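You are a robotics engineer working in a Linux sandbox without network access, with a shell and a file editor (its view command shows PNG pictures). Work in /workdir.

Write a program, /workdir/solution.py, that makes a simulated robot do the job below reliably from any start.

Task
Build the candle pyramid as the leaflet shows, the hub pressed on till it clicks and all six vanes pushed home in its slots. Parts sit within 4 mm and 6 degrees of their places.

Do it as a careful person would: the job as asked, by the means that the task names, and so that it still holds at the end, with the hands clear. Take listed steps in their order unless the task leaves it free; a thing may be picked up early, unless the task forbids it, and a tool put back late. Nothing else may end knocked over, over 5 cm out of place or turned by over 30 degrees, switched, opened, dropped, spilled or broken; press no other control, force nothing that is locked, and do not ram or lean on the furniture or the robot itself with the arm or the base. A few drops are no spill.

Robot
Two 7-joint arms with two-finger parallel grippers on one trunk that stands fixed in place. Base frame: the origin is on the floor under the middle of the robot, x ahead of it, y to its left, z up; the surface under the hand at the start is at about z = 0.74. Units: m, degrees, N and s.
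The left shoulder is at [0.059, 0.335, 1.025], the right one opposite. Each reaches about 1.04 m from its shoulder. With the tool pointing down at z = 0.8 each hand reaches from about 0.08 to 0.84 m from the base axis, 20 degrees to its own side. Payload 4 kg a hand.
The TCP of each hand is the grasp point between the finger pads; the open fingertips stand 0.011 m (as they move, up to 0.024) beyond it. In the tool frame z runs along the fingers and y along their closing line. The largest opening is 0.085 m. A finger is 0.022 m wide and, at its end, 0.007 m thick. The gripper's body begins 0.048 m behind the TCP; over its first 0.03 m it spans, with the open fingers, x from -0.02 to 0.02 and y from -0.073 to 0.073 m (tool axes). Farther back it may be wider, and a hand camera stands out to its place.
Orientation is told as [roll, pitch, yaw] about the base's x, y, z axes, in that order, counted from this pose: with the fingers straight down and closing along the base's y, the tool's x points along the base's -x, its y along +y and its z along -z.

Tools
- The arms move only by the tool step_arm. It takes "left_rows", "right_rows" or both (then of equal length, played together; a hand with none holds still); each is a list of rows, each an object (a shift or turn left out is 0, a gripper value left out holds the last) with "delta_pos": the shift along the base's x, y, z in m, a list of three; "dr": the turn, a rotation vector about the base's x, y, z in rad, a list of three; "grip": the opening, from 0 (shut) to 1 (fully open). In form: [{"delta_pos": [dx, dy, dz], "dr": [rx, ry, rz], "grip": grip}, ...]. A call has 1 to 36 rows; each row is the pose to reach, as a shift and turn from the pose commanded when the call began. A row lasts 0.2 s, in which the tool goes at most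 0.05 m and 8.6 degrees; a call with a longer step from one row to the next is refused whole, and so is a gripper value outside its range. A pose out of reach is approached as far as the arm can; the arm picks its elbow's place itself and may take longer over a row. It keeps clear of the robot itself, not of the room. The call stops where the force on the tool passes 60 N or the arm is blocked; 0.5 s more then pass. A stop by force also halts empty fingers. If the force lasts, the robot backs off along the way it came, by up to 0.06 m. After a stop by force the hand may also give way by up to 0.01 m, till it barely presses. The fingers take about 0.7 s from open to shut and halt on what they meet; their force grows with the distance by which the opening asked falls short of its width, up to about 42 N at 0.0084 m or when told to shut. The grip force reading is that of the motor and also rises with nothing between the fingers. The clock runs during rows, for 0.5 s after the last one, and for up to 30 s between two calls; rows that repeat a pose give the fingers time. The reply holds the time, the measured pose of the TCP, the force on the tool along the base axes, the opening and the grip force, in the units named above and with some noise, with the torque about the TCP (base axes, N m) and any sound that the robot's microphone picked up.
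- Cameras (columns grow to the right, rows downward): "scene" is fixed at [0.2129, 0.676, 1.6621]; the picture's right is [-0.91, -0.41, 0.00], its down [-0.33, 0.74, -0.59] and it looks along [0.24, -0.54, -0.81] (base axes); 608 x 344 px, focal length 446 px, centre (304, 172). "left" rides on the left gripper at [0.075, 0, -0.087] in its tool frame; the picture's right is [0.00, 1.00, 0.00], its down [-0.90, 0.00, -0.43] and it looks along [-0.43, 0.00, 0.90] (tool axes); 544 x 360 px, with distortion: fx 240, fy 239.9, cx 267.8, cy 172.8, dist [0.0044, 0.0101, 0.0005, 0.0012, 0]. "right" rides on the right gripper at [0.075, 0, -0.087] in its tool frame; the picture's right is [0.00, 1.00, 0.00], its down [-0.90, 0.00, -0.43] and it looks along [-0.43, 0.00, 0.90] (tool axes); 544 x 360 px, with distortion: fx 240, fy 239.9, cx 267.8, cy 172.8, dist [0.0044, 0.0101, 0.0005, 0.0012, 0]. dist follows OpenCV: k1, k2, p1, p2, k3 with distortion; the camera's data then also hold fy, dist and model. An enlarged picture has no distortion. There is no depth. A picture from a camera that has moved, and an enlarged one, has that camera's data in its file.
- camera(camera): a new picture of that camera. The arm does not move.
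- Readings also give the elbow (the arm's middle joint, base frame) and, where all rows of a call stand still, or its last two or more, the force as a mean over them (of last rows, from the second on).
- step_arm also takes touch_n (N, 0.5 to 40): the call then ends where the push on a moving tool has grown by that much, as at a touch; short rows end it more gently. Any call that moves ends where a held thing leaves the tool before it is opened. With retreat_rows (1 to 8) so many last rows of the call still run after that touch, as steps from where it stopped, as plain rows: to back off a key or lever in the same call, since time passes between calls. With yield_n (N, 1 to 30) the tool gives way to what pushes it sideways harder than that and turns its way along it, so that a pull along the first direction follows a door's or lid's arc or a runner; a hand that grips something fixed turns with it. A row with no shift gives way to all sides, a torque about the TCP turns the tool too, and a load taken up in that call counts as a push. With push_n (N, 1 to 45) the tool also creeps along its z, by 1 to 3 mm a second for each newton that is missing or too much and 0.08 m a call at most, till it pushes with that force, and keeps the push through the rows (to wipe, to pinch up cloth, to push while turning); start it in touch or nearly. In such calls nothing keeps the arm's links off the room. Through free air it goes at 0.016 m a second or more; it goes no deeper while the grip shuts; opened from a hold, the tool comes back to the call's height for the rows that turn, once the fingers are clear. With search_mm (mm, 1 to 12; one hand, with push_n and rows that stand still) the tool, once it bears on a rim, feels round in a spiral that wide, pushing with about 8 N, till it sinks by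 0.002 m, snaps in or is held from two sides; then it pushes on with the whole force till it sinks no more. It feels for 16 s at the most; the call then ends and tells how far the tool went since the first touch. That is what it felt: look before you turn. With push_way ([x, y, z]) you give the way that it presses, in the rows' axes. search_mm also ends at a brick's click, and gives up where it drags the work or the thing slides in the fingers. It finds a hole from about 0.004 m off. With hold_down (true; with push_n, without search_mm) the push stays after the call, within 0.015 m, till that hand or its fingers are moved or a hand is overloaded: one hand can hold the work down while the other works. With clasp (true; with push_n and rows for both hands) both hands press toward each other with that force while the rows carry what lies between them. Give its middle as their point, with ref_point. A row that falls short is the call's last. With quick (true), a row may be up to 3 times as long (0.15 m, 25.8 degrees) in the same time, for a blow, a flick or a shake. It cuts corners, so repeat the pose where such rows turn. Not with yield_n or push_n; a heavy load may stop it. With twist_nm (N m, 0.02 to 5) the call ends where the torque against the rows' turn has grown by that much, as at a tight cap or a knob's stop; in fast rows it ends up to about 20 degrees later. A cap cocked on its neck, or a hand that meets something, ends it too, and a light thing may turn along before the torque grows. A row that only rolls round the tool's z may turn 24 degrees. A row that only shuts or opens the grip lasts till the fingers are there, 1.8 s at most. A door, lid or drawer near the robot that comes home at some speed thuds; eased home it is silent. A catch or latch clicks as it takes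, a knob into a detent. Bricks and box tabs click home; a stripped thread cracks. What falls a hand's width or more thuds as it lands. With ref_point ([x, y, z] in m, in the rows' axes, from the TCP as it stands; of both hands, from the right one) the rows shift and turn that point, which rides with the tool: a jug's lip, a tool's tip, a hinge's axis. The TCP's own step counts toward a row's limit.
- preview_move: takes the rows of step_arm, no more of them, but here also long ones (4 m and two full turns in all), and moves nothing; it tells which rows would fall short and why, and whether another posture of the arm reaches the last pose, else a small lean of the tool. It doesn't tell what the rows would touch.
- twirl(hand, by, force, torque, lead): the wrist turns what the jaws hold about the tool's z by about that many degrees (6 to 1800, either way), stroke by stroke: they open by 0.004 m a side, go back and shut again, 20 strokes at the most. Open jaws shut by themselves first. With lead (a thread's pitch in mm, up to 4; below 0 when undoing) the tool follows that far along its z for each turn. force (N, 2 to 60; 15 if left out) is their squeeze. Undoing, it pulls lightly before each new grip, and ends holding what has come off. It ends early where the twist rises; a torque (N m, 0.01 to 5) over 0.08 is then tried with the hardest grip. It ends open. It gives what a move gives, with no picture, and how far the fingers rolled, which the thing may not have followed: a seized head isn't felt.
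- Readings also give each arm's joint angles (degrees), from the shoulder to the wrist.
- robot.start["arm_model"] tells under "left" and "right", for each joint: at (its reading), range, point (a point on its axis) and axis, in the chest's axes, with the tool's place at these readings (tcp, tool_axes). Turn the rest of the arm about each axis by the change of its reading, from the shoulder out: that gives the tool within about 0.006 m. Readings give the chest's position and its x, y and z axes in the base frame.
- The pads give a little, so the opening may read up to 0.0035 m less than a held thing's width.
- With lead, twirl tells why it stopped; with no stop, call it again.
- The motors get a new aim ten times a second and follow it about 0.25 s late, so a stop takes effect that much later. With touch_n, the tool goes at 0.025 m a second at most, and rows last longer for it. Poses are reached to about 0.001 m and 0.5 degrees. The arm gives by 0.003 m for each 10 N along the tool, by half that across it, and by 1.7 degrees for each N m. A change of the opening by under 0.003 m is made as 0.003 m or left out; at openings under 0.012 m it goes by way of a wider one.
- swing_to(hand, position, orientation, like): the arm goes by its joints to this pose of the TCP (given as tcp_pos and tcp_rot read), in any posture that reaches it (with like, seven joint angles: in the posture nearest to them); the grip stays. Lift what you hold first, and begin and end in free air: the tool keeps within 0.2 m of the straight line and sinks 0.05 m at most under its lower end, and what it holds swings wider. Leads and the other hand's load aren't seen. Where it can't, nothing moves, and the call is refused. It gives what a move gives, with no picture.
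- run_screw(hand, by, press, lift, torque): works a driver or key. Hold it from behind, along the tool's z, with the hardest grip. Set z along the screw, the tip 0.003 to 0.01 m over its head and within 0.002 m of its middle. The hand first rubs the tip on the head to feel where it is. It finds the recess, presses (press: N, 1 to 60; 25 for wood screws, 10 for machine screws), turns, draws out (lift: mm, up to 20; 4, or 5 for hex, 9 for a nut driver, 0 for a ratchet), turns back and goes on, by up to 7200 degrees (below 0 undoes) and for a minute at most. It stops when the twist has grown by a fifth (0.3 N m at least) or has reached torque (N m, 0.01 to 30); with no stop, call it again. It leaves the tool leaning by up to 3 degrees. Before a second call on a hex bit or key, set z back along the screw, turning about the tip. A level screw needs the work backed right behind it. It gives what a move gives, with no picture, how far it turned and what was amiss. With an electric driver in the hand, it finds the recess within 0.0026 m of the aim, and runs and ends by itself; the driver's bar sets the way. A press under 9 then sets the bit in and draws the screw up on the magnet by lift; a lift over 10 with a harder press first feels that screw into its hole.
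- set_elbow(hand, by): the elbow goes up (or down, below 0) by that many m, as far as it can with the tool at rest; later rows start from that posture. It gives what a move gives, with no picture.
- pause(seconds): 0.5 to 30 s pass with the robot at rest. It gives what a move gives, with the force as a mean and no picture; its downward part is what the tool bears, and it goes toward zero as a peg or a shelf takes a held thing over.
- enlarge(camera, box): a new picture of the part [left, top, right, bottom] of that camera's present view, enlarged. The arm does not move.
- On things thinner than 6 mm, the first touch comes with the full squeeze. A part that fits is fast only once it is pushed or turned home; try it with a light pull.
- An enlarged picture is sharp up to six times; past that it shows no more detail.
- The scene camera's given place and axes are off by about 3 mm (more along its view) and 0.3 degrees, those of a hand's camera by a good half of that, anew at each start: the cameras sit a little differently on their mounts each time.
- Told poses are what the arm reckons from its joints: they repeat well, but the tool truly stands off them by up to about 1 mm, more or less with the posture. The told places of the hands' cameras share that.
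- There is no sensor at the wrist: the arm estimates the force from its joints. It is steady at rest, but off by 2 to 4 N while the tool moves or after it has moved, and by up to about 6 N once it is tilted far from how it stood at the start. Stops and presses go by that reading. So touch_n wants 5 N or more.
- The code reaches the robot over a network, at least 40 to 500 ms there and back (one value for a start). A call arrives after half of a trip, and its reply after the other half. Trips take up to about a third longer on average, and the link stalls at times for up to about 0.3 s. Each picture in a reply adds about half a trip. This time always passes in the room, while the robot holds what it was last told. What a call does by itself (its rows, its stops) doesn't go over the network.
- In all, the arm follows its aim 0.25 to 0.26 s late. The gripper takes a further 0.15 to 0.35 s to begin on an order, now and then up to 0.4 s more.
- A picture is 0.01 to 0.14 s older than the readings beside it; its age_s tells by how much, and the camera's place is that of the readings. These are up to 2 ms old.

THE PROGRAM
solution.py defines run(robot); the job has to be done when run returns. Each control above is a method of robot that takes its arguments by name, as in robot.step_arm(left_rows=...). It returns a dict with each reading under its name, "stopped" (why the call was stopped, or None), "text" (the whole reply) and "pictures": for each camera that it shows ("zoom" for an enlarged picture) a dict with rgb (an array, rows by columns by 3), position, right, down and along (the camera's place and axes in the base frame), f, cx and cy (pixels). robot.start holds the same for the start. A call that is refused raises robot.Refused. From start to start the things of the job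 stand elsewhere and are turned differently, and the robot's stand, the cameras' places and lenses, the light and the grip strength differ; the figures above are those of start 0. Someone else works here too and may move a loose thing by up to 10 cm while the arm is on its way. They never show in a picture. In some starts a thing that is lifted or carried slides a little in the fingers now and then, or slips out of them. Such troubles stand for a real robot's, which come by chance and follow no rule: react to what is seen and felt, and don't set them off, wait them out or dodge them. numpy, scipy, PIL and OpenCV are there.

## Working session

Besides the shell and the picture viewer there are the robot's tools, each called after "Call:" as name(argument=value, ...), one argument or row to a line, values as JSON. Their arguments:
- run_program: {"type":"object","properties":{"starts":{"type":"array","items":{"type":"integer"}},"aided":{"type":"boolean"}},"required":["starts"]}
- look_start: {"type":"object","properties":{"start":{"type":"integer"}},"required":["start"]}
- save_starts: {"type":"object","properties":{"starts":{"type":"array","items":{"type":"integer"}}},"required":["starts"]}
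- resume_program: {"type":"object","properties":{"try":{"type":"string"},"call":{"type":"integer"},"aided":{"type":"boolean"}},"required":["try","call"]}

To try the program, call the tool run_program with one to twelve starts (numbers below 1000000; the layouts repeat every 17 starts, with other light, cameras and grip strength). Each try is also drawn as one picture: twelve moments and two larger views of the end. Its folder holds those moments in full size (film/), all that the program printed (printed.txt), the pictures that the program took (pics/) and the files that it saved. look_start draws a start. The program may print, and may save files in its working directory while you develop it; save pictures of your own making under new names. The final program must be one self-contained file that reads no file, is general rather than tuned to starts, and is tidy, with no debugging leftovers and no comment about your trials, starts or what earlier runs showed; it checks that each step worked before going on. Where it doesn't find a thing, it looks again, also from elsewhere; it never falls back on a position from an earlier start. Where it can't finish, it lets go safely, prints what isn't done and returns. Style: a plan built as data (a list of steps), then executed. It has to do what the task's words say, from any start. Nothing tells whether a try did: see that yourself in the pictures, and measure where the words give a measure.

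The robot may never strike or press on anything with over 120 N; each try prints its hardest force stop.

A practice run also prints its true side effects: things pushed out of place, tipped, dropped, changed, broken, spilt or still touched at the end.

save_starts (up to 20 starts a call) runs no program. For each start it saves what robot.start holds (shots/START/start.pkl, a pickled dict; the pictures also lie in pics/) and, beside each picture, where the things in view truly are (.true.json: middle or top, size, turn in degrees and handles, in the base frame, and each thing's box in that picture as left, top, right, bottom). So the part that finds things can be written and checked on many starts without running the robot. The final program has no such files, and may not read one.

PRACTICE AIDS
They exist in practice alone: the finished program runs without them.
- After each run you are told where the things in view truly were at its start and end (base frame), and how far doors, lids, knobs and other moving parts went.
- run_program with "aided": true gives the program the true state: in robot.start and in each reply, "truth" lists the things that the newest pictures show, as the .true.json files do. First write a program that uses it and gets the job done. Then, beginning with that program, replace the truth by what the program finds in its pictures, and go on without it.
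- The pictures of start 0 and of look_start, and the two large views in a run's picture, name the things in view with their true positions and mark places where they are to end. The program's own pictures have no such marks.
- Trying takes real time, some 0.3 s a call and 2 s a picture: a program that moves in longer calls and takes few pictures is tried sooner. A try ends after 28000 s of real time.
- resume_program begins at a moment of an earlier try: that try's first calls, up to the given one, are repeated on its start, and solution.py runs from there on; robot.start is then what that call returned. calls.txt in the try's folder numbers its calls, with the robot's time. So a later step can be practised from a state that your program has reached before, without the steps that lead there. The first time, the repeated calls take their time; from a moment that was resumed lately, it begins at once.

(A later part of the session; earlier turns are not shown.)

```bash
cd /workdir; cat src/s5_arms.py src/s6_cell.py
```

```text
# ---------------------------------------------------------------- the arms and their paths

PARK_JOINTS = np.array([-20.0, 15.0, 0.0, 65.0, 0.0, 100.0, 80.0])
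# How far each joint may go in a route; beyond that the shoulder winds itself up.
TRAVEL = np.array([130, 130, 130, 180, 180, 180, 180])[:, None]
FAR = 0.04
TRUNK = Shape([block("trunk", (-300, 160), (-450, 450), (0, 910))]
              + [Lathe("trunk", [(900, 65), (1100, 65)], (60, y)) for y in (-333, 333)])


def hand_spheres(opening):
    """Spheres (x, y, z, radius) that fill the hand, its camera and the wrist. The fingers grow longer as they shut."""
    y, z = opening / 2 / MM, fingertip(max(opening - 0.014, 0)) / MM
    knuckle = [np.interp(y, (0, 23, 43), values) for values in ((56, 62, 65), (-63, -72, -83))]
    half = [(x, y + 3.7, z - back, 3.7) for x in (-7.3, 0, 7.3) for back in (3.7, 11, 19, 27, 34)]
    half += [(x, y + 9.5, z - back, 4.6) for x in (-4, 4) for back in (11, 19, 27, 35)]
    for first, last, x, radius in (((y + 8, z - 45), (13, -62), 12, 8), ((y + 22, z - 46), knuckle, 6, 12)):
        half += [(side * x, *place, radius) for side in (-1, 1) for place in np.linspace(first, last, 3)]
    half += [(0, 46, -82, 15), (0, 18, -80, 27), (8, 9, -58, 13), (-8, 9, -58, 13), (58, 26, -148, 27)]
    middle = [(80, 0, -97, 27), (55, 0, -115, 21), (58, 0, -148, 27), (-42, 0, -92, 21), (-42, 0, -110, 21)]
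    middle += [(0, 0, -back, np.interp(back, (170, 280), (42, 56))) for back in range(115, 320, 28)]
    return np.array(half + [(x, -y, z, r) for x, y, z, r in half] + middle) * MM


def load_spheres(shape, grip):
    """Points of a held thing as spheres in the tool's frame."""
    points = np.r_[shape.surface(max(0.006, shape.reach / 9))[0], shape.corners[::8]]
    return np.c_[carry(grip, points), np.full(len(points), MM)]


def placed(poses, spheres):
    """The spheres at each of the poses."""
    centres = spheres[:, :3] @ poses[:, :3, :3].transpose(0, 2, 1) + poses[:, None, :3, 3]
    return np.concatenate([centres, np.broadcast_to(spheres[:, 3:], centres.shape[:2] + (1,))], axis=2)


def box_gaps(low, high, corners):
    """The distances of boxes from the box round the corners."""
    outside = np.maximum(corners.min(axis=0) - high, low - corners.max(axis=0)).clip(0)
    return np.sqrt(np.einsum("...k,...k", outside, outside))


def gaps(spheres, things):
    """For each set of spheres the least gap to the table, the walls and the things, up to FAR."""
    centres, radii = spheres[..., :3], spheres[..., 3]
    low, high = (centres - radii[..., None]).min(axis=1), (centres + radii[..., None]).max(axis=1)
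    gap = np.min([low[:, 2] - TABLE, 0.92 - high[:, 0], 0.76 - high[:, 1], 0.76 + low[:, 1]], axis=0).clip(None, FAR)
    for thing in things:
        corners = thing.corners()
        sets = np.flatnonzero(box_gaps(low, high, corners) < gap.clip(1e-6))
        if not len(sets):
            continue
        owner, member = np.nonzero(box_gaps(centres[sets], centres[sets], corners) - radii[sets] < gap[sets, None].clip(0))
        owner = sets[owner]
        local, radius = carry(inverse(thing.pose), centres[owner, member]), radii[owner, member]
        for solid in thing.shape.solids if len(owner) else ():
            bound = box_gaps(local, local, solid.corners)
            close = bound - radius < gap[owner]
            if close.any():
                distance = np.maximum(solid.distance(local[close]), np.where(bound[close] > 0, bound[close], -1))
                np.minimum.at(gap, owner[close], distance - radius[close])
    return gap


def swing_and_twist(pose):
    """A tool's orientation as a lean from straight down and a turn about itself."""
    swing = unit(np.cross(-UP, pose[:3, 2])) * np.radians(angle(-UP, pose[:3, 2]))
    return swing, heading((spin(-swing) @ pose @ FINGERS_DOWN)[:3, 0])


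def path(start, goal, vias=(), winding=0, stride=0.04):
    """Poses from the start to the goal, two for each row. A via is a point and the share of the turn done there."""
    (swing, twist), (last_swing, last_twist) = swing_and_twist(start), swing_and_twist(goal)
    lean, roll = last_swing - swing, wrapped(last_twist - twist) + 360 * winding
    stations, steps = [np.r_[start[:3, 3], 0], *vias, np.r_[goal[:3, 3], 1]], []
    for a, b in zip(stations, stations[1:]):
        turning = (abs(roll) + np.degrees(length(lean))) * (b[3] - a[3])
        rows = int(np.ceil(max(length(b[:3] - a[:3]) / stride, turning / (200 * stride), 1e-6)))
        steps += [np.linspace(a, b, 2 * rows + 1)[1:], [b, b]]
    steps = np.concatenate(steps[:-1])
    poses = spins(swing + steps[:, 3:] * lean) @ spins(np.radians(twist + steps[:, 3:] * roll) * UP) @ FINGERS_DOWN
    poses[:, :3, 3] = steps[:, :3]
    return poses


class Arm:
    """One arm: its kinematics, its latest readings, and what it holds at which pose in the tool's frame."""

    def __init__(self, start, side):
        model, chest = start["arm_model"][side], shift(*start["chest position"])
        chest[:3, :3] = Rotation.from_matrix(np.transpose(start["chest axes"])).as_matrix()
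        tool = shift(*model["tcp"])
        tool[:3, :3] = Rotation.from_matrix(np.transpose(model["tool_axes"])).as_matrix()
        self.side, self.sign, self.tool = side, 1 if side == "left" else -1, chest @ tool
        self.zero, self.limits = np.radians(model["at"]), np.radians(np.clip(model["range"], -TRAVEL, TRAVEL))
        self.points, self.axes = carry(chest, model["point"]), unit(model["axis"]) @ chest[:3, :3].T
        self.twists = np.zeros((7, 4, 4))
        self.twists[:, :3, :3] = np.cross(np.eye(3), self.axes[:, None])
        self.twists[:, :3, 3] = np.cross(self.points, self.axes)
        self.park = self.posture(np.radians(PARK_JOINTS))[0]
        self.held, self.grip, self.width, self.camera_error = None, np.eye(4), 0.0, np.eye(4)
        self.read(start)
        self.parked = self.body_at(self.park, np.radians(PARK_JOINTS))
        self.lens = start["pictures"][side]
        self.mount = inverse(self.pose) @ camera_pose(self.lens)

    def read(self, reply):
        rotation = Rotation.from_euler("xyz", reply[self.side + "_tcp_rot"], degrees=True).as_rotvec()
        self.pose = moved(FINGERS_DOWN, reply[self.side + "_tcp_pos"], rotation)
        self.joints = np.radians(reply[self.side + "_joint angles"])
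        self.opening = float(np.clip(reply[self.side + "_gripper_width"], 0, WIDEST))
        self.force = np.array(reply[self.side + "_ft_force"])
        if self.held:
            self.held.pose = self.pose @ self.grip

    def posture(self, joints):
        """The tool's pose, and a point and the direction of each joint's axis."""
        change = (joints - self.zero)[:, None, None]
        links = np.eye(4) + np.sin(change) * self.twists + (1 - np.cos(change)) * (self.twists @ self.twists)
        for k in range(1, 7):
            links[k] = links[k - 1] @ links[k]
        points = (links[:, :3, :3] @ self.points[..., None])[..., 0] + links[:, :3, 3]
        return links[6] @ self.tool, points, (links[:, :3, :3] @ self.axes[..., None])[..., 0]

    def follow(self, joints, poses):
        """The last joint angles and the links' spheres along a path, or None where the arm cannot follow it."""
        tool, points, axes = self.posture(joints)
        low, high = np.minimum(self.limits[:, 0] + 0.09, joints), np.maximum(self.limits[:, 1] - 0.09, joints)
        track = []
        for pose in poses:
            turning = pose[:3, :3] @ tool[:3, :3].T
            error = np.concatenate([pose[:3, 3] - tool[:3, 3], (turning - turning.T)[[2, 0, 1], [1, 2, 0]] / 2])
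            lever = tool[:3, 3] - points
            slopes = np.hstack([axes[:, [1, 2, 0]] * lever[:, [2, 0, 1]] - axes[:, [2, 0, 1]] * lever[:, [1, 2, 0]], axes])
            joints = joints + slopes @ np.linalg.solve(slopes.T @ slopes + 1e-5 * np.eye(6), error)
            tool, points, axes = self.posture(joints)
            if (joints < low - 0.01).any() or (joints > high + 0.01).any() or length(pose[:3, 3] - tool[:3, 3]) > 0.01:
                return None
            track.append(points)
        return joints, self.link_spheres(np.array(track))

    @staticmethod
    def link_spheres(points):
        """Generous spheres round the upper arm and the forearm, for each set of joint points."""
        centres = np.concatenate([np.linspace(points[:, 2], points[:, 3], 4, axis=1),
                                  np.linspace(points[:, 3], points[:, 5], 6, axis=1)], axis=1)
        return np.concatenate([centres, np.full(centres.shape[:2] + (1,), 0.065)], axis=2)

    def outline(self, opening=None):
        """The spheres of the hand and of what it holds, in the tool's frame."""
        hand = hand_spheres(self.opening if opening is None else opening)
        return np.r_[hand, load_spheres(self.held.shape, self.grip)] if self.held else hand

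    def body_at(self, pose, joints):
        """The spheres of the whole arm."""
        links = self.link_spheres(self.posture(joints)[1][None])
        return np.concatenate([placed(pose[None], self.outline()), links], axis=1)[0]

    def body(self):
        return self.body_at(self.pose, self.joints)

    def strain(self, poses):
        """How awkward tool poses are for this arm with its elbow up: 0 is easy, above 3 hardly possible."""
        shoulder, elbow, wrist = self.points[[1, 3, 5]]
        upper, fore, along = length(elbow - shoulder), length(wrist - elbow), poses[:, :3, 2]
        wrists = poses[:, :3, 3] - along * length(self.tool[:3, 3] - wrist)
        out, reach = unit(wrists - shoulder), np.linalg.norm(wrists - shoulder, axis=1, keepdims=True)
        cosine = np.clip((upper ** 2 + reach ** 2 - fore ** 2) / (2 * upper * reach), -1, 1)
        elbows = shoulder + upper * (cosine * out + np.sqrt(1 - cosine ** 2) * unit(UP - out * out[:, 2:]))
        forearm = unit(wrists - elbows)
        bend = np.degrees(np.arccos(np.clip(np.sum(forearm * along, axis=1), -1, 1)))
        roll = np.degrees(np.arctan2(np.sum(forearm * poses[:, :3, 1], axis=1), np.sum(forearm * poses[:, :3, 0], axis=1)))
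        return (((reach[:, 0] - 0.5) / 0.2) ** 6 + ((bend - 65) / 42) ** 6 + np.exp(-((180 - np.abs(roll)) / 20) ** 2) * 3
                + (np.maximum(0.1 - self.sign * wrists[:, 1], 0) / 0.3) ** 2 + 0.5 * (1 + along[:, 2]))


class Route:
    """A path that an arm can follow, in shorter rows where it is tight, the joint angles at its end, and its cost."""

    def __init__(self, poses, gap, joints, cost):
        self.rows = [pose for k, pose in enumerate(poses) if k % 2 or gap[max(k - 2, 0):k + 3].min() < 0.018] + [poses[-1]]
        self.joints, self.cost = joints, cost


def between_bodies(spheres, body):
    """For each set of spheres the least gap to another body of spheres, up to twice FAR."""
    gap = np.full(len(spheres), 2 * FAR)
    reach = np.r_[body[:, :3] - body[:, 3:], body[:, :3] + body[:, 3:]]
    owner, member = np.nonzero(box_gaps(spheres[..., :3], spheres[..., :3], reach) - spheres[..., 3] < 2 * FAR)
    near = spheres[owner, member]
    np.minimum.at(gap, owner, (cdist(body[:, :3], near[:, :3]) - body[:, 3:]).min(axis=0) - near[:, 3])
    return gap


def way_clear(pose, room):
    """The point nearby that best takes the tool out of a tight place."""
    shifts = np.array([(0, 0, 0), -0.05 * pose[:3, 2]] + [(x, y, 0.01) for x, y in ring(0.04, 12)])
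    gap = room(np.array([moved(pose, by * share) for by in shifts for share in (0.2, 0.5, 1)])).reshape(-1, 3)
    worth = np.where(gap.min(axis=1) > gap[0, 0] - MM, gap[:, 2].clip(None, 0.03), -1)
    return pose[:3, 3] + shifts[worth.argmax()] * (worth.max() > worth[0] + 0.006)


def find_route(arm, start, joints, goal, outline, things, other):
    """The best of some paths that keep the arm and its load off the things and off the other arm's body."""
    things, other = [*things, Thing("trunk", np.eye(4), TRUNK)], other[other[:, 3] > 0.004]

    def room(poses):
        spheres = placed(poses, outline)
        return np.minimum(gaps(spheres, things), between_bodies(spheres[:, ::-2], other) - 0.01)

    ends, rng, ways = room(np.array([start, goal])), np.random.default_rng(0), [[]]
    least = np.maximum(ends - 0.003, np.minimum(ends - 0.0005, 0.001))
    a, b = way_clear(start, room), way_clear(goal, room)
    leave = [np.r_[a, 0]] * (length(a - start[:3, 3]) > 0)
    arrive = [np.r_[b, 1]] * (length(b - goal[:3, 3]) > 0)
    for level in np.arange(max(a[2], b[2]), max(a[2], b[2], 1.2) + 0.05, 0.045):
        first, last = np.r_[a[:2], level, 0], np.r_[b[:2], level, 1]
        inner = np.r_[0.38, (a[1] + b[1]) / 2 + 0.08 * arm.sign, level, 0.5]
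        for middle in ([], [inner], [inner * [1, 1, 1, 0], inner * [1, 1, 1, 2]]):
            ways.append([*leave, first, *middle, last, *arrive])
    detours = []
    for _ in range(30):
        first, last = np.r_[a + UP * rng.uniform(0, 0.22), 0], np.r_[b + UP * rng.uniform(0, 0.22), 1]
        inner = np.r_[rng.uniform(0.3, 0.7), (a[1] + b[1]) / 2 + rng.normal(0, 0.15), rng.uniform(0.9, 1.2), rng.random()]
        detours.append([*leave, first, inner, last, *arrive])
    roll = wrapped(swing_and_twist(goal)[1] - swing_and_twist(start)[1])
    for choice in (ways, detours):
        paths = [path(start, goal, vias, winding) for winding in (0, -np.sign(roll)) for vias in choice]
        best, failures = None, 0
        for poses in sorted(paths, key=len):
            if failures > 14 or (best and best.cost < 0.01 * len(poses)):
                break
            steps = np.diff(poses[:, :3], axis=0, prepend=start[None, :3]) * [0.1, 0.1, 0.1, 1]
            gone = np.cumsum(np.linalg.norm(steps, axis=(1, 2)))
            needed = np.minimum(least[0] + 0.04 * gone, least[1] + 0.04 * (gone[-1] - gone)).clip(None, 0.012)
            gap = room(poses)
            cost = 0.01 * len(poses) + 0.06 * np.sum((1 - gap / FAR) ** 2)
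            if (gap < needed).any() or (best and cost >= best.cost):
                continue
            followed = arm.follow(joints, poses)
            if followed and gaps(followed[1], things[:-1]).min() > 0.005 and between_bodies(followed[1], other).min() > 0.01:
                best = Route(poses, gap, followed[0], cost)
            else:
                failures += 1
        if best:
            return best
    return None


# ---------------------------------------------------------------- moving and looking

# Places of the left camera for a look over the whole table (x, y, z, yaw, lean); the right one mirrors them.
SURVEY = [(0.48, 0.55, 1.22, 90, 25), (0.48, 0.2, 1.22, 90, 25), (0.54, 0.25, 1.2, 30, 5), (0.33, 0.22, 1.22, 0, 5)]
# Yaw and lean of the looks at the base from which the cameras' errors on their mounts are found.
CALIBRATION = [(0, 0), (90, 35), (120, 0), (240, 0)]
FURNITURE = ("leaflet", "post tray", "vane tray", "base")
SEEN, WELL_SEEN = 0.3, 0.5


def leaning(yaw, lean):
    """The tool's orientation at that yaw, with the fingers leant toward the camera's side."""
    return turn("z", yaw) @ FINGERS_DOWN @ turn("y", lean)


def backed(pose, distance):
    """The tool drawn back along its fingers."""
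    return pose @ shift(0, 0, -distance)


class Cell:
    """The two arms, and the things on the table as far as they have been seen."""

    def __init__(self, robot):
        self.robot = robot
        self.arms = [Arm(robot.start, side) for side in ("left", "right")]
        self.things, self.decoys, self.room, self.heard = [], [], None, ""
        self.rng, self.overviews, self.failures, self.surveyed = np.random.default_rng(1), 0, 0, False

    def call(self, name, **arguments):
        try:
            reply = getattr(self.robot, name)(**arguments)
        except self.robot.Refused as refusal:
            raise Trouble(f"{name} was refused: {refusal}") from None
        for arm in self.arms:
            if arm.side + "_tcp_pos" in reply:
                arm.read(reply)
        self.heard += str(reply.get("heard", ""))
        return reply

    def other(self, arm):
        return self.arms[arm is self.arms[0]]

    def first(self, kind):
        for thing in self.things:
            if thing.kind == kind:
                return thing
        raise Trouble(f"the {kind} is missing")

    def without(self, *things):
        return [thing for thing in self.things if thing not in things]

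    def relocate(self, thing, pose):
        """Moves a thing in the model, with all that it carries."""
        change, thing.pose = pose @ inverse(thing.pose), pose
        for arm in self.arms:
            if arm.held is thing:
                arm.grip = inverse(arm.pose) @ pose
        for rider in self.things:
            if rider.host is thing:
                self.relocate(rider, change @ rider.pose)

    # ---- moving

    def step(self, moves, **options):
        """One call of rows, given as poses for each arm that moves."""
        rows = {arm.side + "_rows": [dict(zip(("delta_pos", "dr"), np.array(between(arm.pose, pose)).tolist()))
                                     for pose in poses] for arm, poses in moves.items()}
        return self.call("step_arm", **rows, **options)

    def play(self, arm, route):
        """Follows a route through free air."""
        for first in range(0, len(route.rows), 21):
            chunk = route.rows[first:first + 21]
            stop = self.step({arm: chunk})["stopped"]
            by, rotation = between(arm.pose, chunk[-1])
            if stop or length(by) > 0.008 or length(rotation) > 0.06:
                raise Trouble(f"the {arm.side} hand did not get through: {stop}")

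    def slide(self, arm, goal, stride=0.015, **options):
        """Goes straight to a pose nearby, and tells whether something stopped the hand."""
        return bool(self.step({arm: [*path(arm.pose, goal, stride=stride)[1::2], goal]}, **options)["stopped"])

    def steer(self, arm, goal):
        """Goes to a pose nearby more closely than one move does."""
        for _ in range(4):
            if length((arm.pose - goal)[:3, 3]) > 0.00035:
                self.slide(arm, goal)

    def route(self, arm, goal):
        return find_route(arm, arm.pose, arm.joints, goal, arm.outline(), self.without(arm.held), self.other(arm).body())

    def travel(self, arm, goal):
        route = self.route(arm, goal)
        if not route:
            raise Trouble(f"the {arm.side} hand finds no free way")
        self.play(arm, route)

    def set_fingers(self, arm, opening):
        self.call("step_arm", **{arm.side + "_rows": [{"grip": float(min(opening / WIDEST, 1))}]})

    def park(self, arm):
        """Takes the hand out of the way, and the arm back to a posture that leaves all joints room."""
        if length(arm.pose[:3, 3] - arm.park[:3, 3]) > 0.01:
            goals = [arm.park, moved(arm.pose, arm.park[:3, 3] - arm.pose[:3, 3]), moved(arm.pose, UP * (1.12 - arm.pose[2, 3]))]
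            route = next(filter(None, (self.route(arm, goal) for goal in goals)), None)
            if not route:
                self.slide(arm, moved(arm.pose, UP * 0.04), touch_n=12)
                raise Trouble(f"the {arm.side} hand finds no way out")
            self.play(arm, route)
        if np.abs(np.degrees(arm.joints) - PARK_JOINTS).max() > 25:
            self.swing_home(arm)

    def swing_home(self, arm):
        angles = Rotation.from_matrix((arm.park @ FINGERS_DOWN)[:3, :3]).as_euler("xyz", degrees=True)
        self.call("swing_to", hand=arm.side, position=arm.park[:3, 3].tolist(), orientation=angles.tolist(),
                  like=PARK_JOINTS.tolist())

    # ---- looking

    def look(self, arm, points=None):
        """A picture of the hand's camera, enlarged round the points."""
        size = np.array(arm.lens["rgb"].shape[1::-1])
        low, high = np.zeros(2), size
        if points is not None:
            local = carry(inverse(arm.pose @ arm.mount), points)
            pixels = np.clip([arm.lens["cx"], arm.lens["cy"]] + arm.lens["f"] * local[:, :2] / local[:, 2:].clip(0.02), 0, size)
            span = size * np.clip(np.max((np.ptp(pixels, axis=0) + 24) / size), 1 / 6, 1)
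            low = np.clip((pixels.min(axis=0) + pixels.max(axis=0) - span) / 2, 0, size - span)
            high = low + span
        reply = self.call("enlarge", camera=arm.side, box=[int(round(edge)) for edge in (*low, *high)])
        hands = [Thing("hand", hand.pose, hand_shape(hand.opening)) for hand in self.arms]
        return View(reply["pictures"]["zoom"], arm.side, arm.camera_error, hands)

    def aimed(self, arm, target, distance, yaw, lean):
        """The tool's pose from which the camera sees the target clear of the fingers."""
        camera = leaning(yaw, lean) @ arm.mount
        return moved(leaning(yaw, lean), target - distance * unit(camera[:3, 2] - 0.3 * camera[:3, 1]) - camera[:3, 3])

    def peer(self, arm, thing, margin, earlier):
        """The earlier views of a thing and a close one from another side, if the camera can get there."""
        middle, partner = thing.middle(), self.other(arm)
        distances = np.array([0.17, 0.24, 0.32]) + thing.shape.reach
        poses = np.array([self.aimed(arm, middle, *setting)
                          for setting in itertools.product(distances, range(0, 360, 30), (-25, -5, 45, 70))])
        eyes, spheres = (poses @ arm.mount)[:, :3, 3], placed(poses, arm.outline())
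        costs = arm.strain(poses) + 5 * np.linalg.norm(eyes - middle, axis=1)
        costs += [length(between(arm.pose, pose)[1]) / 3 for pose in poses]
        costs += 100 * (np.minimum(gaps(spheres, self.things), between_bodies(spheres, partner.body())) < 0.025)
        for view in earlier:
            costs += 8 * (unit(eyes - middle) @ unit(view.camera[:3, 3] - middle) - 0.75).clip(0) / 0.25
        spots = carry(thing.pose, thing.shape.surface(thing.shape.reach / 3)[0])
        screens = self.without(thing) + [Thing("hand", partner.pose, hand_shape(partner.opening))]
        order = sorted(np.argsort(costs)[:40], key=lambda k: costs[k] + 4 * hidden(spots, eyes[k], screens).mean())
        route = next(filter(None, (self.route(arm, poses[k]) for k in order[:12])), None)
        if not route:
            return earlier
        self.play(arm, route)
        around = np.concatenate([thing.corners() + offset for offset in np.r_[np.eye(3), -np.eye(3)] * margin])
        return [*earlier, self.look(arm, around)]

    def look_round(self, thing, margin, earlier=()):
        """The earlier views of a thing and two more, by the nearest hand that is free."""
        arm = min((arm for arm in self.arms if not arm.held), key=lambda arm: length(arm.points[1] - thing.middle()))
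        self.park(self.other(arm))
        views = self.peer(arm, thing, margin, self.peer(arm, thing, margin, earlier))
        if not views:
            raise Trouble(f"no camera gets near the {thing.kind}")
        return views

    def overview(self):
        """Wide views of the whole table by each hand that is free, from other places each time."""
        views, scatter = [], min(self.overviews, 2) / 2 * np.array([0.07, 0.08, 0.02, 25, 8])
        self.overviews += 1
        for arm in self.arms:
            self.park(arm)
        for arm in self.arms:
            if not arm.held:
                self.set_fingers(arm, WIDEST)
                for x, y, z, yaw, lean in SURVEY + scatter * self.rng.uniform(-1, 1, (len(SURVEY), 5)):
                    pose = leaning(arm.sign * yaw, lean)
                    route = self.route(arm, moved(pose, [x, arm.sign * y, z] - (pose @ arm.mount)[:3, 3]))
                    if route:
                        self.play(arm, route)
                        views.append(self.look(arm))
                self.park(arm)
        return views

    def measure(self, thing, views, loose, reach=0.005, or_else=()):
        """Fits a thing anew, from other poses as well if it fits poorly, and tells whether it was there."""
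        others = self.without(thing)
        best = fit(thing.shape, thing.pose, views, loose, others, reach)
        for pose in or_else if best.quality < WELL_SEEN else ():
            match = fit(thing.shape, pose, views, loose, others, reach)
            best = match if match.quality > best.quality + 0.05 else best
        if best.quality >= SEEN:
            self.relocate(thing, best.pose)
        return best.quality >= SEEN

    def locate(self, thing, views):
        """Finds a thing in wide views, and takes what it carries along in the model."""
        riders = [rider for rider in self.things if rider.host is thing or (rider.built and thing.kind == "base")]
        load = [(rider.shape, inverse(thing.pose) @ rider.pose) for rider in riders if not rider.built]
        known = self.without(thing, *riders)
        guesses = search(thing.kind, views, self.room, known + self.decoys, load)
        if not guesses:
            self.decoys = []
            raise Trouble(f"no {thing.kind} is to be seen")
        if thing.kind in FURNITURE:
            fits = [fit(thing.shape, pose, views, freedom([4, 4, 0.5], [0.1, 0.1, 2], pose), known, 0.012)
                    for pose in (thing.pose, *guesses[:6])]
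            guesses = [max(fits, key=lambda match: match.quality + 0.03 * (match is fits[0])).pose]
        if thing.kind == "base":
            guesses = sorted((guesses[0] @ turn("z", yaw) for yaw in range(0, 360, 90)),
                             key=lambda pose: angle(pose[:3, 0], thing.pose[:3, 0]))
        self.relocate(thing, guesses[0])
        thing.sure = thing.kind in FURNITURE

    def spot(self, kind, views):
        """Adds a thing of a kind that the views show and that is not known yet, with what is kept on it."""
        thing = Thing(kind, np.eye(4))
        self.things += [Thing(name, pose, host=thing) for name, pose in KEPT.get(kind, ())]
        self.locate(thing, views)
        self.things.append(thing)

    def inspect(self, thing):
        """Finds out from close by how a loose thing lies. One that is not there is struck from the model."""
        views, others = [], self.without(thing)
        for _ in range(2):
            views = self.look_round(thing, 0.025, views)
            guesses = search(thing.kind, views, self.room, others)
            match = identify(thing.kind, guesses[:1] + [thing.pose] + guesses[1:], views, others)
            if not guesses or match.quality >= WELL_SEEN:
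                break
            thing.pose = match.pose
        if match.quality < (SEEN if guesses else WELL_SEEN):
            self.things.remove(thing)
            self.decoys = self.decoys[-2:] + [thing]
            raise Trouble(f"the {thing.kind} is not where it seemed to be")
        if length(match.pose[:3, 3] - thing.pose[:3, 3]) > 0.01:
            thing.host = None
        thing.pose, thing.sure = match.pose, True

    def calibrate(self, views):
        """Finds each camera's error on its mount from looks at the base, and corrects the views for it."""
        base, looks = self.first("base"), {}
        for arm in self.arms:
            looks[arm.side] = []
            for yaw, lean in CALIBRATION:
                route = self.route(arm, self.aimed(arm, base.middle(), 0.38, arm.sign * yaw, lean))
                if route:
                    self.play(arm, route)
                    looks[arm.side].append(self.look(arm, base.corners()))
            self.park(arm)
        base.pose, errors = mounting_errors(base.pose, looks)
        for arm in self.arms:
            arm.camera_error = errors[arm.side]
        for view in views:
            view.camera = view.told @ errors[view.side]

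    def survey(self):
        """Finds all that is on the table."""
        for arm in self.arms:
            self.slide(arm, moved(arm.pose, UP * max(1.08 - arm.pose[2, 3], 0)), stride=0.04)
            self.swing_home(arm)
        views, self.things = self.overview(), []
        self.room = Room(views)
        for kind in (*FURNITURE, "hub", "turntable", "tree", "skep"):
            self.spot(kind, views)
        self.calibrate(views)
        for thing in self.things:
            if thing.kind in KEPT:
                self.measure(thing, views, freedom([2, 2, 0.5], [0.1, 0.1, 1], thing.pose))
        self.surveyed = True
```

```bash
cd /workdir; cat src/s7_plan.py; cat dev/wrap.py
```

```text
# ---------------------------------------------------------------- grasps and seats

APPROACH, LIFT, HOVER = 0.07, 0.035, 0.02
ROOM_TO_GRASP, ROOM_TO_LET_GO = 0.018, 0.01

Grasp = collections.namedtuple("Grasp", "pose width cost room", defaults=[0.0, ROOM_TO_GRASP])
Step = collections.namedtuple("Step", "kind host seats depth force")


def along_axis(height, width, depth, leans, cost=0.0):
    """Grasps across a round part at a height of its axis, which lies that deep beyond the TCP.

    Those cost more in which the hand's camera sees the part end on.
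    """
    return [Grasp(backed(shift(0, 0, height * MM) @ leaning(0, lean), depth * MM), width * MM,
                  cost + abs(lean) / 45 + 1.5 * (15 < lean < 65)) for lean in leans]


def by_faces(x, y, slope, cost=0.0):
    """A grasp of a vane by its faces, from its wide end's side and with the camera toward the tang."""
    pose = shift(x * MM, y * MM, 0) @ turn("z", slope - 90) @ turn("x", -90) @ FINGERS_DOWN
    return Grasp(backed(pose, 5 * MM), 3 * MM, cost)


SLANTS = (-75, -60, -45, -30, -20, 20, 30, 45, 60, 75)
GRASPS = {
    "turntable": along_axis(165, 6, 10, (0, -20, 20)) + along_axis(120, 6, 14, (-60, -45, 45, 60), 1),
    "tree": along_axis(49, 32, 10, SLANTS) + along_axis(49, 32, 18, SLANTS, 1.5),
    "skep": along_axis(22, 28, 14, SLANTS) + along_axis(22, 28, 18, SLANTS, 0.7),
    "post": along_axis(144, 17, 5, (0,)) + along_axis(110, 14, 21, (-60, 60, 75, 90), 1),
    "candle": along_axis(48, 14, 10, (0, -12, -24, 12)) + along_axis(50, 14, 22, (-75, -60, 60, 75), 1),
    "cross": [Grasp(backed(shift(0, 0, 5.5 * MM) @ leaning(45, 0), depth * MM), 44 * MM, cost)
              for depth, cost in ((13, 0), (18, 1))],
    "hub": along_axis(34.5, 18, 14, (0,)) + along_axis(38, 18, 16, (-60, -45, 45, 60), 1),
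    "vane": [by_faces(84, 14, 50), by_faces(86, 13, 38, 0.5), by_faces(82, 14, 62, 0.5), by_faces(86, 15, 74, 2),
             by_faces(90, 16, 84, 3)],
}

# Holds on the knob of the hub once it is on. Leaning, a hand reaches farther.
KNOB = 18 * MM
HOLDS = [hold for lean in (0, -12, 12, -24) for hold in along_axis(34.5 + abs(lean) / 5, KNOB / MM, 14, (lean,), abs(lean) / 30)]

# Grasps that only serve to lift a part that lies awkwardly, for the other hand or for a better place.
LIFTS = {
    "turntable": along_axis(90, 6, 18, (-90, -70, 70, 90)),
    "tree": along_axis(49, 32, 16, (0, -95, 95, -120, 120)) + along_axis(20, 14, 21, (-105, -85, 85, 105)),
    "skep": along_axis(22, 28, 17, (0, -95, 95, -120, 120)),
    "post": along_axis(70, 14, 21, (-90, 90)),
    "candle": along_axis(16, 14, 22, (-90, 90)),
    "hub": along_axis(11, 62, 8, (-135, -110, -90, 90, 110, 135, 160, 180)),
    "vane": [Grasp(backed(shift(8 * MM, 0, 0) @ leaning(yaw, 0), 23.5 * MM), 10 * MM) for yaw in (0, 180)],
}

ROUND = [turn("z", yaw) for yaw in range(0, 360, 15)]


def both_ends(poses, height):
    return poses + [pose @ shift(0, 0, height * MM) @ turn("x", 180) for pose in poses]


# The turns that leave the grasped place of a part as it was.
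SYMMETRIES = {"post": both_ends(ROUND, POST_LENGTH), "cross": both_ends(ROUND[::6], CROSS_TOP),
              "vane": both_ends(ROUND[:1], 0)}


def round_seats(radius, count, first, height):
    return [shift(x * MM, y * MM, height * MM) for x, y in ring(radius, count, first)]


POST_FOOT = POST_SOCKET_TOP - TENON
FIGURE_SEATS = round_seats(FIGURE_CIRCLE, 2, 0, FIGURE_SOCKET_TOP - PEG)

# The leaflet's steps: the part, what takes it, its seats there, how deep it goes in, and the push that sends it home.
PLAN = [
    Step("turntable", "base", round_seats(0, 1, 0, BEARING_TOP - DISC_LOW), DISC_LOW * MM, 10),
    Step("tree", "turntable", FIGURE_SEATS, PEG * MM, 0),
    Step("skep", "turntable", FIGURE_SEATS, PEG * MM, 0),
    *4 * [Step("post", "base", round_seats(POST_CIRCLE, 4, 0, POST_FOOT), TENON * MM, 15)],
    Step("cross", "base", round_seats(0, 1, 0, POST_FOOT + POST_LENGTH - TENON), 48 * MM, 15),
    *4 * [Step("candle", "base", round_seats(CUP_CIRCLE, 4, 45, 18), 16 * MM, 10)],
    Step("hub", "turntable", round_seats(0, 1, 0, SHAFT_TOP - 18), 18 * MM, 45),
    *6 * [Step("vane", "hub", [slot_frame(k) @ shift(-SLOT_DEPTH * MM) for k in range(6)], SLOT_DEPTH * MM, 36)],
]


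def cheapest_clear(arm, tools, costs, openings, ways_out, things):
    """Yields the indices and costs of tool poses at which the hand is clear, as well as on its ways out."""
    costs = costs + arm.strain(tools)
    order = [k for k in np.argsort(costs) if costs[k] < 12]
    for first in range(0, len(order), 60):
        batch = order[first:first + 60]
        spheres = np.concatenate([placed(np.array([tools[k], *ways_out(k)]), hand_spheres(openings[k])) for k in batch])
        gap = gaps(spheres, things).reshape(len(batch), -1).min(axis=1)
        found = sorted(zip(costs[batch] + 2 * (1 - gap / 0.008).clip(0), batch, gap))
        yield from ((k, cost) for cost, k, room in found if room > 0.0005)


class Planner(Cell):
    """Chooses grasps, seats and routes."""

    def seat_pose(self, step, seat):
        return self.first(step.host).pose @ seat if step.host else seat

    def spare_places(self, part):
        """Poses in which a part may be laid on the table, well away from all else."""
        spots = np.c_[self.room.corner + self.rng.uniform(0.08, TABLE_SIZE - 0.08, (300, 2)), np.full(300, TABLE + 0.1)]
        others = np.concatenate([carry(thing.pose, thing.shape.surface(0.02)[0]) for thing in self.without(part)])
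        free, poses = spots[cdist(spots[:, :2], others[:, :2]).min(axis=1) > part.shape.reach + 0.04], []
        for spot, _ in itertools.product(sorted(free, key=lambda spot: abs(spot[1]))[:25], range(30)):
            yaw, roll = self.rng.uniform(0, 360, 2)
            pose = turn("y", self.rng.choice(RESTS[part.kind])) @ turn("z", roll)
            pose = turn("z", yaw) @ (turn("x", roll) if part.kind == "vane" else pose)
            poses.append(standing(moved(pose, spot - carry(pose, part.shape.middle)), part.shape, TABLE))
        return poses

    def free_seats(self, step):
        host = self.first(step.host)
        taken = [thing.pose[:3, 3] for thing in self.things if thing.built and thing.host is host and thing.kind != "turntable"]
        return [seat for seat in step.seats if all(length((host.pose @ seat)[:3, 3] - place) > 0.008 for place in taken)]

    def rotor(self):
        """The hub and the vanes in it."""
        return [self.first("hub")] + [thing for thing in self.things if thing.built and thing.kind == "vane"]

    def on_knob(self, arm, yaws):
        """The cost and the pose of a hand's easiest hold on the hub at one of the yaws."""
        holds = np.array([upright(*self.first("hub").pose[:3, 3], yaw) @ hold.pose for yaw in yaws for hold in HOLDS])
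        costs = np.tile([hold.cost for hold in HOLDS], len(yaws)) + arm.strain(backed(holds, APPROACH))
        return costs.min(), holds[costs.argmin()]

    def counter_hold(self, arm, step, seat):
        """The cost and the pose of the other hand's hold on the hub, with a finger behind the knob as this one pushes."""
        return self.on_knob(self.other(arm), [heading(self.way_out(step, seat)) + 90])

    def partner(self, arm, step, seat):
        """The other arm's body as it will be when this one comes to a seat, if it can get there."""
        other = self.other(arm)
        if step.host != "hub":
            return other.parked
        hold = self.counter_hold(arm, step, seat)[1]
        near = backed(hold, APPROACH)
        route = find_route(other, other.park, np.radians(PARK_JOINTS), near, hand_spheres(2 * KNOB), self.things, arm.parked)
        followed = route and self.can_follow(other, route.joints, [near, hold])
        return other.body_at(hold, followed[0]) if followed else None

    def way_out(self, step, seat):
        """The direction in which a part comes out of its seat."""
        return (self.first("hub").pose @ seat)[:3, 0] if step.host == "hub" else UP

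    def placements(self, arm, step, grasp, seats, things):
        """Yields the seats, with their costs, at which the hand is clear while it holds a part so."""
        tools, costs = self.seat_pose(step, np.array(seats)) @ grasp.pose, np.zeros(len(seats))
        if step.host == "hub":
            costs = 0.5 * np.array([self.counter_hold(arm, step, seat)[0] for seat in seats])

        def ways_out(k):
            return [moved(tools[k], self.way_out(step, seats[k]) * (step.depth + HOVER) * share) for share in (0.5, 1)] + [
                backed(tools[k], APPROACH * share) for share in (0.3, 0.6, 1)]

        openings = np.full(len(tools), grasp.width + ROOM_TO_LET_GO)
        for k, cost in cheapest_clear(arm, tools, costs, openings, ways_out, things):
            yield seats[k], cost

    def choices(self, step, part):
        """All ways in which a part may sit, and what is then in the way.

        The hub can be turned to suit a vane. The base is filled from the far side.
        """
        if step.kind == "vane":
            return [yaw @ step.seats[0] @ own for yaw in ROUND for own in SYMMETRIES["vane"]], self.without(part, *self.rotor())
        turns = {"turntable": ROUND[::6], "hub": ROUND[::4]}.get(step.kind) or SYMMETRIES.get(step.kind, ROUND)
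        seats = sorted(self.free_seats(step), key=lambda seat: -self.seat_pose(step, seat)[0, 3])
        return [seat @ own for seat in (seats[:1] if step.host == "base" else seats) for own in turns], self.without(part)

    def way_to_seat(self, arm, step, grasp, seats, things, start, joints, ahead=True):
        """The seat for a part held so, the route to the pose in front of it, and their cost.

        Planning ahead, the other arm is taken to be where it will be by then.
        """
        outline = np.r_[hand_spheres(grasp.width), load_spheres(SHAPES[step.kind], inverse(grasp.pose))]
        if ahead and step.host == "hub":
            start, joints = arm.park, np.radians(PARK_JOINTS)
        for seat, cost in itertools.islice(self.placements(arm, step, grasp, seats, things), 6):
            tool = self.seat_pose(step, seat) @ grasp.pose
            hover = moved(tool, self.way_out(step, seat) * (step.depth + HOVER))
            other = self.partner(arm, step, seat) if ahead else self.other(arm).body()
            route = other is not None and find_route(arm, start, joints, hover, outline, things, other)
            if route and self.can_follow(arm, route.joints, [hover, tool, backed(tool, APPROACH)]):
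                return seat, route, cost + route.cost
        return None

    def can_follow(self, arm, joints, corners):
        """The joint angles after straight moves from corner to corner, if the arm can make them."""
        followed = arm.follow(joints, np.concatenate([path(a, b) for a, b in zip(corners, corners[1:])]))
        return followed if followed and gaps(followed[1], self.things).min() > 0 else None

    def usable(self, arm, step, part):
        """The grasps of a part, each with the cost of building it in so."""
        grasps = []
        for grasp in GRASPS[step.kind]:
            _, cost = next(self.placements(arm, step, grasp, *self.choices(step, part)), (None, 20))
            grasps.append(grasp._replace(cost=grasp.cost + cost))
        return grasps

    def picks(self, arm, parts, grasps):
        """Yields the cost, the part, the grasp and the arm's pose and joint angles for ways to lift one of the parts."""
        grasps = grasps + [grasp._replace(cost=grasp.cost + 2, room=ROOM_TO_GRASP / 2) for grasp in grasps]
        options = [(part, grasp._replace(pose=own @ grasp.pose))
                   for grasp in grasps for part in parts for own in SYMMETRIES.get(part.kind, ROUND)]
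        tools = np.array([part.pose @ grasp.pose for part, grasp in options])
        costs, openings = np.array([(grasp.cost, grasp.width + grasp.room) for _, grasp in options]).T
        costs += self.rng.uniform(0, min(self.failures, 2), len(costs))

        def ways_out(k):
            return [backed(tools[k], APPROACH * share) for share in (0.3, 0.6, 1)] + [moved(tools[k], UP * LIFT)]

        for k, cost in itertools.islice(cheapest_clear(arm, tools, costs, openings, ways_out, self.things), 12):
            near, lifted = backed(tools[k], APPROACH), moved(tools[k], UP * LIFT)
            route = find_route(arm, arm.pose, arm.joints, near, hand_spheres(openings[k]), self.things, self.other(arm).parked)
            after = route and self.can_follow(arm, route.joints, [near, tools[k], lifted])
            if after:
                yield cost + route.cost, *options[k], lifted, after[0]

    def direct_plans(self, arm, step, parts):
        """Yields ways to grasp one of the parts from which the same hand can build it in."""
        for cost, part, grasp, lifted, joints in self.picks(arm, parts, self.usable(arm, step, parts[0])):
            onward = self.way_to_seat(arm, step, grasp, *self.choices(step, part), lifted, joints)
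            if onward:
                yield cost + onward[2], arm, part, grasp

    def relay_plans(self, arm, step, parts):
        """Yields ways to lift one of the parts from which the other hand can take it over."""
        for cost, part, grasp, lifted, joints in self.picks(arm, parts, GRASPS[step.kind] + LIFTS.get(step.kind, [])):
            meeting = self.meeting(arm, step, part, grasp, lifted, joints)
            if meeting:
                yield cost + meeting[2], arm, part, grasp

    def shift_plans(self, arm, step, parts):
        """Yields ways to lift one of the parts at all."""
        for cost, part, grasp, _, _ in self.picks(arm, parts, GRASPS[step.kind] + LIFTS.get(step.kind, [])):
            yield cost, arm, part, grasp

    def meeting(self, giver, step, part, held, start, joints):
        """The other hand's grasp of a held part, the route to where the hands meet, and their cost."""
        taker, things, rng = self.other(giver), self.without(part), np.random.default_rng(0)
        in_the_way = placed(held.pose[None], np.r_[hand_spheres(held.width), hand_spheres(held.width + ROOM_TO_LET_GO)])[0]
        grasps = [grasp._replace(pose=own @ grasp.pose) for grasp in self.usable(taker, step, part) if grasp.cost < 12
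                  for own in SYMMETRIES.get(step.kind, ROUND)[::1 if step.kind == "vane" else 3]]
        grasps = [grasp for grasp in grasps if all(
            between_bodies(placed(backed(grasp.pose, back)[None], hand_spheres(grasp.width + room)), in_the_way)[0] > 0.004
            for back, room in ((0, 0), (0, grasp.room), (APPROACH / 2, grasp.room), (APPROACH, grasp.room)))]
        if not grasps:
            return None
        poses = spins(Rotation.random(3000, rng).as_rotvec())
        poses[:, :3, 3] = rng.uniform([0.35, -0.3, 0.92], [0.6, 0.3, 1.15], (len(poses), 3))
        above_base = np.linalg.norm(poses[:, :2, 3] - self.first("base").pose[:2, 3], axis=1) < 0.2
        costs = np.array([taker.strain(poses @ grasp.pose) + grasp.cost for grasp in grasps])
        totals = costs.min(axis=0) + giver.strain(poses @ held.pose) + above_base + 3 * poses[:, 2, 3]
        outline = np.r_[hand_spheres(held.width), load_spheres(part.shape, inverse(held.pose))]
        for k in np.argsort(totals)[:10]:
            grasp, offer = grasps[costs[:, k].argmin()], poses[k] @ held.pose
            tool = poses[k] @ grasp.pose
            route = find_route(giver, start, joints, offer, outline, things, taker.parked)
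            if not route or gaps(placed(np.array([offer]), outline), things)[0] < 0.02:
                continue
            body = np.r_[placed(offer[None], outline)[0], giver.link_spheres(giver.posture(route.joints)[1][None])[0]]
            way = find_route(taker, taker.park, np.radians(PARK_JOINTS), backed(tool, APPROACH),
                             hand_spheres(grasp.width + ROOM_TO_GRASP), things, body)
            if (way and gaps(placed(tool[None], hand_spheres(WIDEST)), things)[0] > 0.02
                    and self.can_follow(taker, way.joints, [backed(tool, APPROACH), tool])
                    and self.can_follow(giver, route.joints, [offer, backed(offer, APPROACH)])):
                return grasp, route, totals[k] + route.cost + way.cost
        return None


# ================= dev wrapper
import pickle, time, os, traceback
np.set_printoptions(precision=2, suppress=True, linewidth=200)
_T0 = time.process_time(); _S = dict(calls=0, t=0.0, views=0, fits=[], robot=None)
def note(*a):
    with open('log.txt', 'a') as f: print(f"[{_S['calls']} {_S['t']:.0f}s c{time.process_time()-_T0:.0f}]", *a, file=f)
def show(T): return f"{T[:3,3]*1000} tilt {angle(T[:3,2],UP):.1f}@{heading(T[:3,2]):.0f} yaw {heading(T[:3,0]):.1f}"
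def _kind(shape): return next((k for k, v in SHAPES.items() if v is shape), '?')
_call = Cell.call
def _logged_call(self, name, **a):
    _S['calls'] += 1
    r = _call(self, name, **a); _S['t'] = r.get('time', _S['t']); _S['last'] = {**_S['last'], **{k: v for k, v in r.items() if 'times;' not in k and 'stopped in' not in k}}
    if name != 'enlarge':
        sides = [s for s in ('left', 'right') if s + '_rows' in a or a.get('hand') == s]
        opts = {k: v for k, v in a.items() if not k.endswith('_rows') and k not in ('position', 'orientation', 'like', 'push_way')}
        snd = [l for l in r['text'].splitlines() if any(w in l.lower() for w in ('heard', 'felt', 'search'))]
        for s in sides:
            rows = a.get(s + '_rows', [])
            note('.', name, s, len(rows), rows[0].get('grip', '') if rows else '', opts or '', r[s + '_tcp_pos'], r[s + '_tcp_rot'], 'F', r[s + '_ft_force'], 'w', r[s + '_gripper_width'], 'q', np.round(r[s + '_joint angles']).astype(int), (r['stopped'] or '')[:90], *snd)
    return r
Cell.call = _logged_call
_look = Cell.look
def _logged_look(self, arm, points=None):
    v = _look(self, arm, points)
    for h, a in zip(v.hands, self.arms): h.opening = a.opening
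    v.n = _S['calls']; v.truth = _S['last'].get('truth'); return v
Cell.look = _logged_look
def _keep(tag, kind, start, m, views, others):
    by, ro = between(start, m.pose); c = SHAPES[kind].middle
    note(tag, kind, 'q %.2f n %d' % (m.quality, m.count), 'views', [v.n for v in views], 'moved', (carry(m.pose, c) - carry(start, c)) * 1000, np.degrees(ro), '->', show(m.pose))
    _S['fits'].append(dict(tag=tag, kind=kind, start=start, pose=m.pose, q=m.quality, call=_S['calls'], others=[(t.kind, t.pose) for t in others if t.kind in SHAPES],
        views=[dict(n=v.n, side=v.side, camera=v.camera, told=v.told, f=v.f, centre=v.centre, hands=[(h.pose, h.opening) for h in v.hands]) for v in views]))
_depth = [0]
def _wrapfit(name):
    f = globals()[name]
    def g(*a, **k):
        _depth[0] += 1
        try: m = f(*a, **k)
        finally: _depth[0] -= 1
        if not _depth[0]:
            if name == 'fit' and _S.get('many') is not None: _S['many'].append((a, m))
            elif name == 'fit': _keep(name, _kind(a[0]), a[1], m, a[2], a[4] if len(a) > 4 else ())
            elif name == 'identify': _keep(name, a[0], a[1][0], m, a[2], a[3])
            elif name == 'fit_turned': _keep(name, a[0], a[1], m, a[2], a[4])
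            else: note(name, show(m[0]), {s: np.r_[e[:3, 3] * 1000, np.degrees(between(np.eye(4), e)[1])] for s, e in m[1].items()})
        return m
    globals()[name] = g
for _n in ('fit', 'identify', 'fit_turned', 'mounting_errors'): _wrapfit(_n)
_search = search
def search(kind, *a):
    r = _search(kind, *a); note('search', kind, len(r), *([show(r[0])] if r else [])); return r
_Trouble_init = Trouble.__init__
def _trouble(self, *a): Exception.__init__(self, *a); note('TROUBLE', *a, '| in', ' < '.join(x.name for x in traceback.extract_stack()[-2::-1] if x.name not in ('g', '_logged_step', '_logged_call'))[:60])
Trouble.__init__ = _trouble
def _state(b):
    ix = lambda t: b.things.index(t) if t in b.things else None
    return dict(start=_S['start'], room=b.room.__dict__, call=_S['calls'], things=[dict(kind=t.kind, pose=t.pose, host=ix(t.host), built=t.built, sure=t.sure) for t in b.things],
                arms=[dict(held=ix(a.held), grip=a.grip, width=a.width, camera_error=a.camera_error) for a in b.arms], reading={k: v for k, v in _S['last'].items() if k not in ('pictures', 'truth')})
def _restore(b, st):
    b.room = Room.__new__(Room); b.room.__dict__ = st.get('room') or dict(gains=st['gains'], corner=np.array([.24, -.675])); b.things = [Thing(t['kind'], t['pose']) for t in st['things']]
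    for t, d in zip(b.things, st['things']): t.host, t.built, t.sure = None if d['host'] is None else b.things[d['host']], d['built'], d['sure']
    for a, d in zip(b.arms, st['arms']):
        a.held, a.grip, a.width, a.camera_error = None if d['held'] is None else b.things[d['held']], d['grip'], d['width'], d['camera_error']; a.read(st['reading'])
    b.surveyed = True; b.overviews = 1
_carry_out = Builder.carry_out
def _logged_step(self, step):
    pickle.dump(_state(self), open(f"state_{_S['calls']}.pkl", 'wb')); note('===== STEP', step.kind)
    if step.kind == STOP_AT: raise SystemExit
    return _carry_out(self, step)
Builder.carry_out = _logged_step
class _Proxy:
    def __init__(s, robot, start): s._r, s.start = robot, start
    def __getattr__(s, n): return getattr(s._r, n)
_run = run
def run(robot):
    global PLAN
    _S['start'] = _S['last'] = robot.start
    if RESUME:
        st = pickle.load(open(RESUME, 'rb')); _S['start'] = st['start']; _S['calls'] = st['call']; _S['last'] = st['reading']
        robot = _Proxy(robot, st['start']); Cell.survey = lambda self: _restore(self, st)
    try: _run(robot)
    except SystemExit: pass
    except Exception: note(traceback.format_exc()); print(traceback.format_exc().splitlines()[-1][-150:])
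    finally: pickle.dump(_S['fits'], open('fits.pkl', 'wb')); note('END')
def _wrapmany(name):
    f = getattr(Builder, name)
    def g(self, *a, **k):
        _S['many'] = []
        try: return f(self, *a, **k)
        finally:
            many, _S['many'] = _S['many'], None
            if name == 'gauge_rotor' and many: many = many[1:] or many
            if many:
                x, m = max(many, key=lambda p: p[1].quality); _keep(f'{name}[{len(many)}]', _kind(x[0]) if _kind(x[0]) != '?' else 'hub', many[0][0][1], m, x[2], x[4])
    setattr(Builder, name, g)
for _n in ('find_in_hand', 'gauge_rotor'): _wrapmany(_n)
_grasp = Builder.grasp
def _logged_grasp(self, arm, part, grasp):
    note('GRASP', arm.side, part.kind, show(part.pose), 'lean %.0f' % angle((part.pose @ grasp.pose)[:3, 2], -UP), 'vs axis %.0f' % angle(grasp.pose[:3, 2], -UP), 'cost %.1f room %.0f' % (grasp.cost, grasp.room * 1000)); return _grasp(self, arm, part, grasp)
Builder.grasp = _logged_grasp
_recover = Builder.recover
def _logged_recover(self, let_down):
    pickle.dump(_state(self), open(f"state_{_S['calls']}.pkl", 'wb')); note('RECOVER', let_down); return _recover(self, let_down)
Builder.recover = _logged_recover
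```

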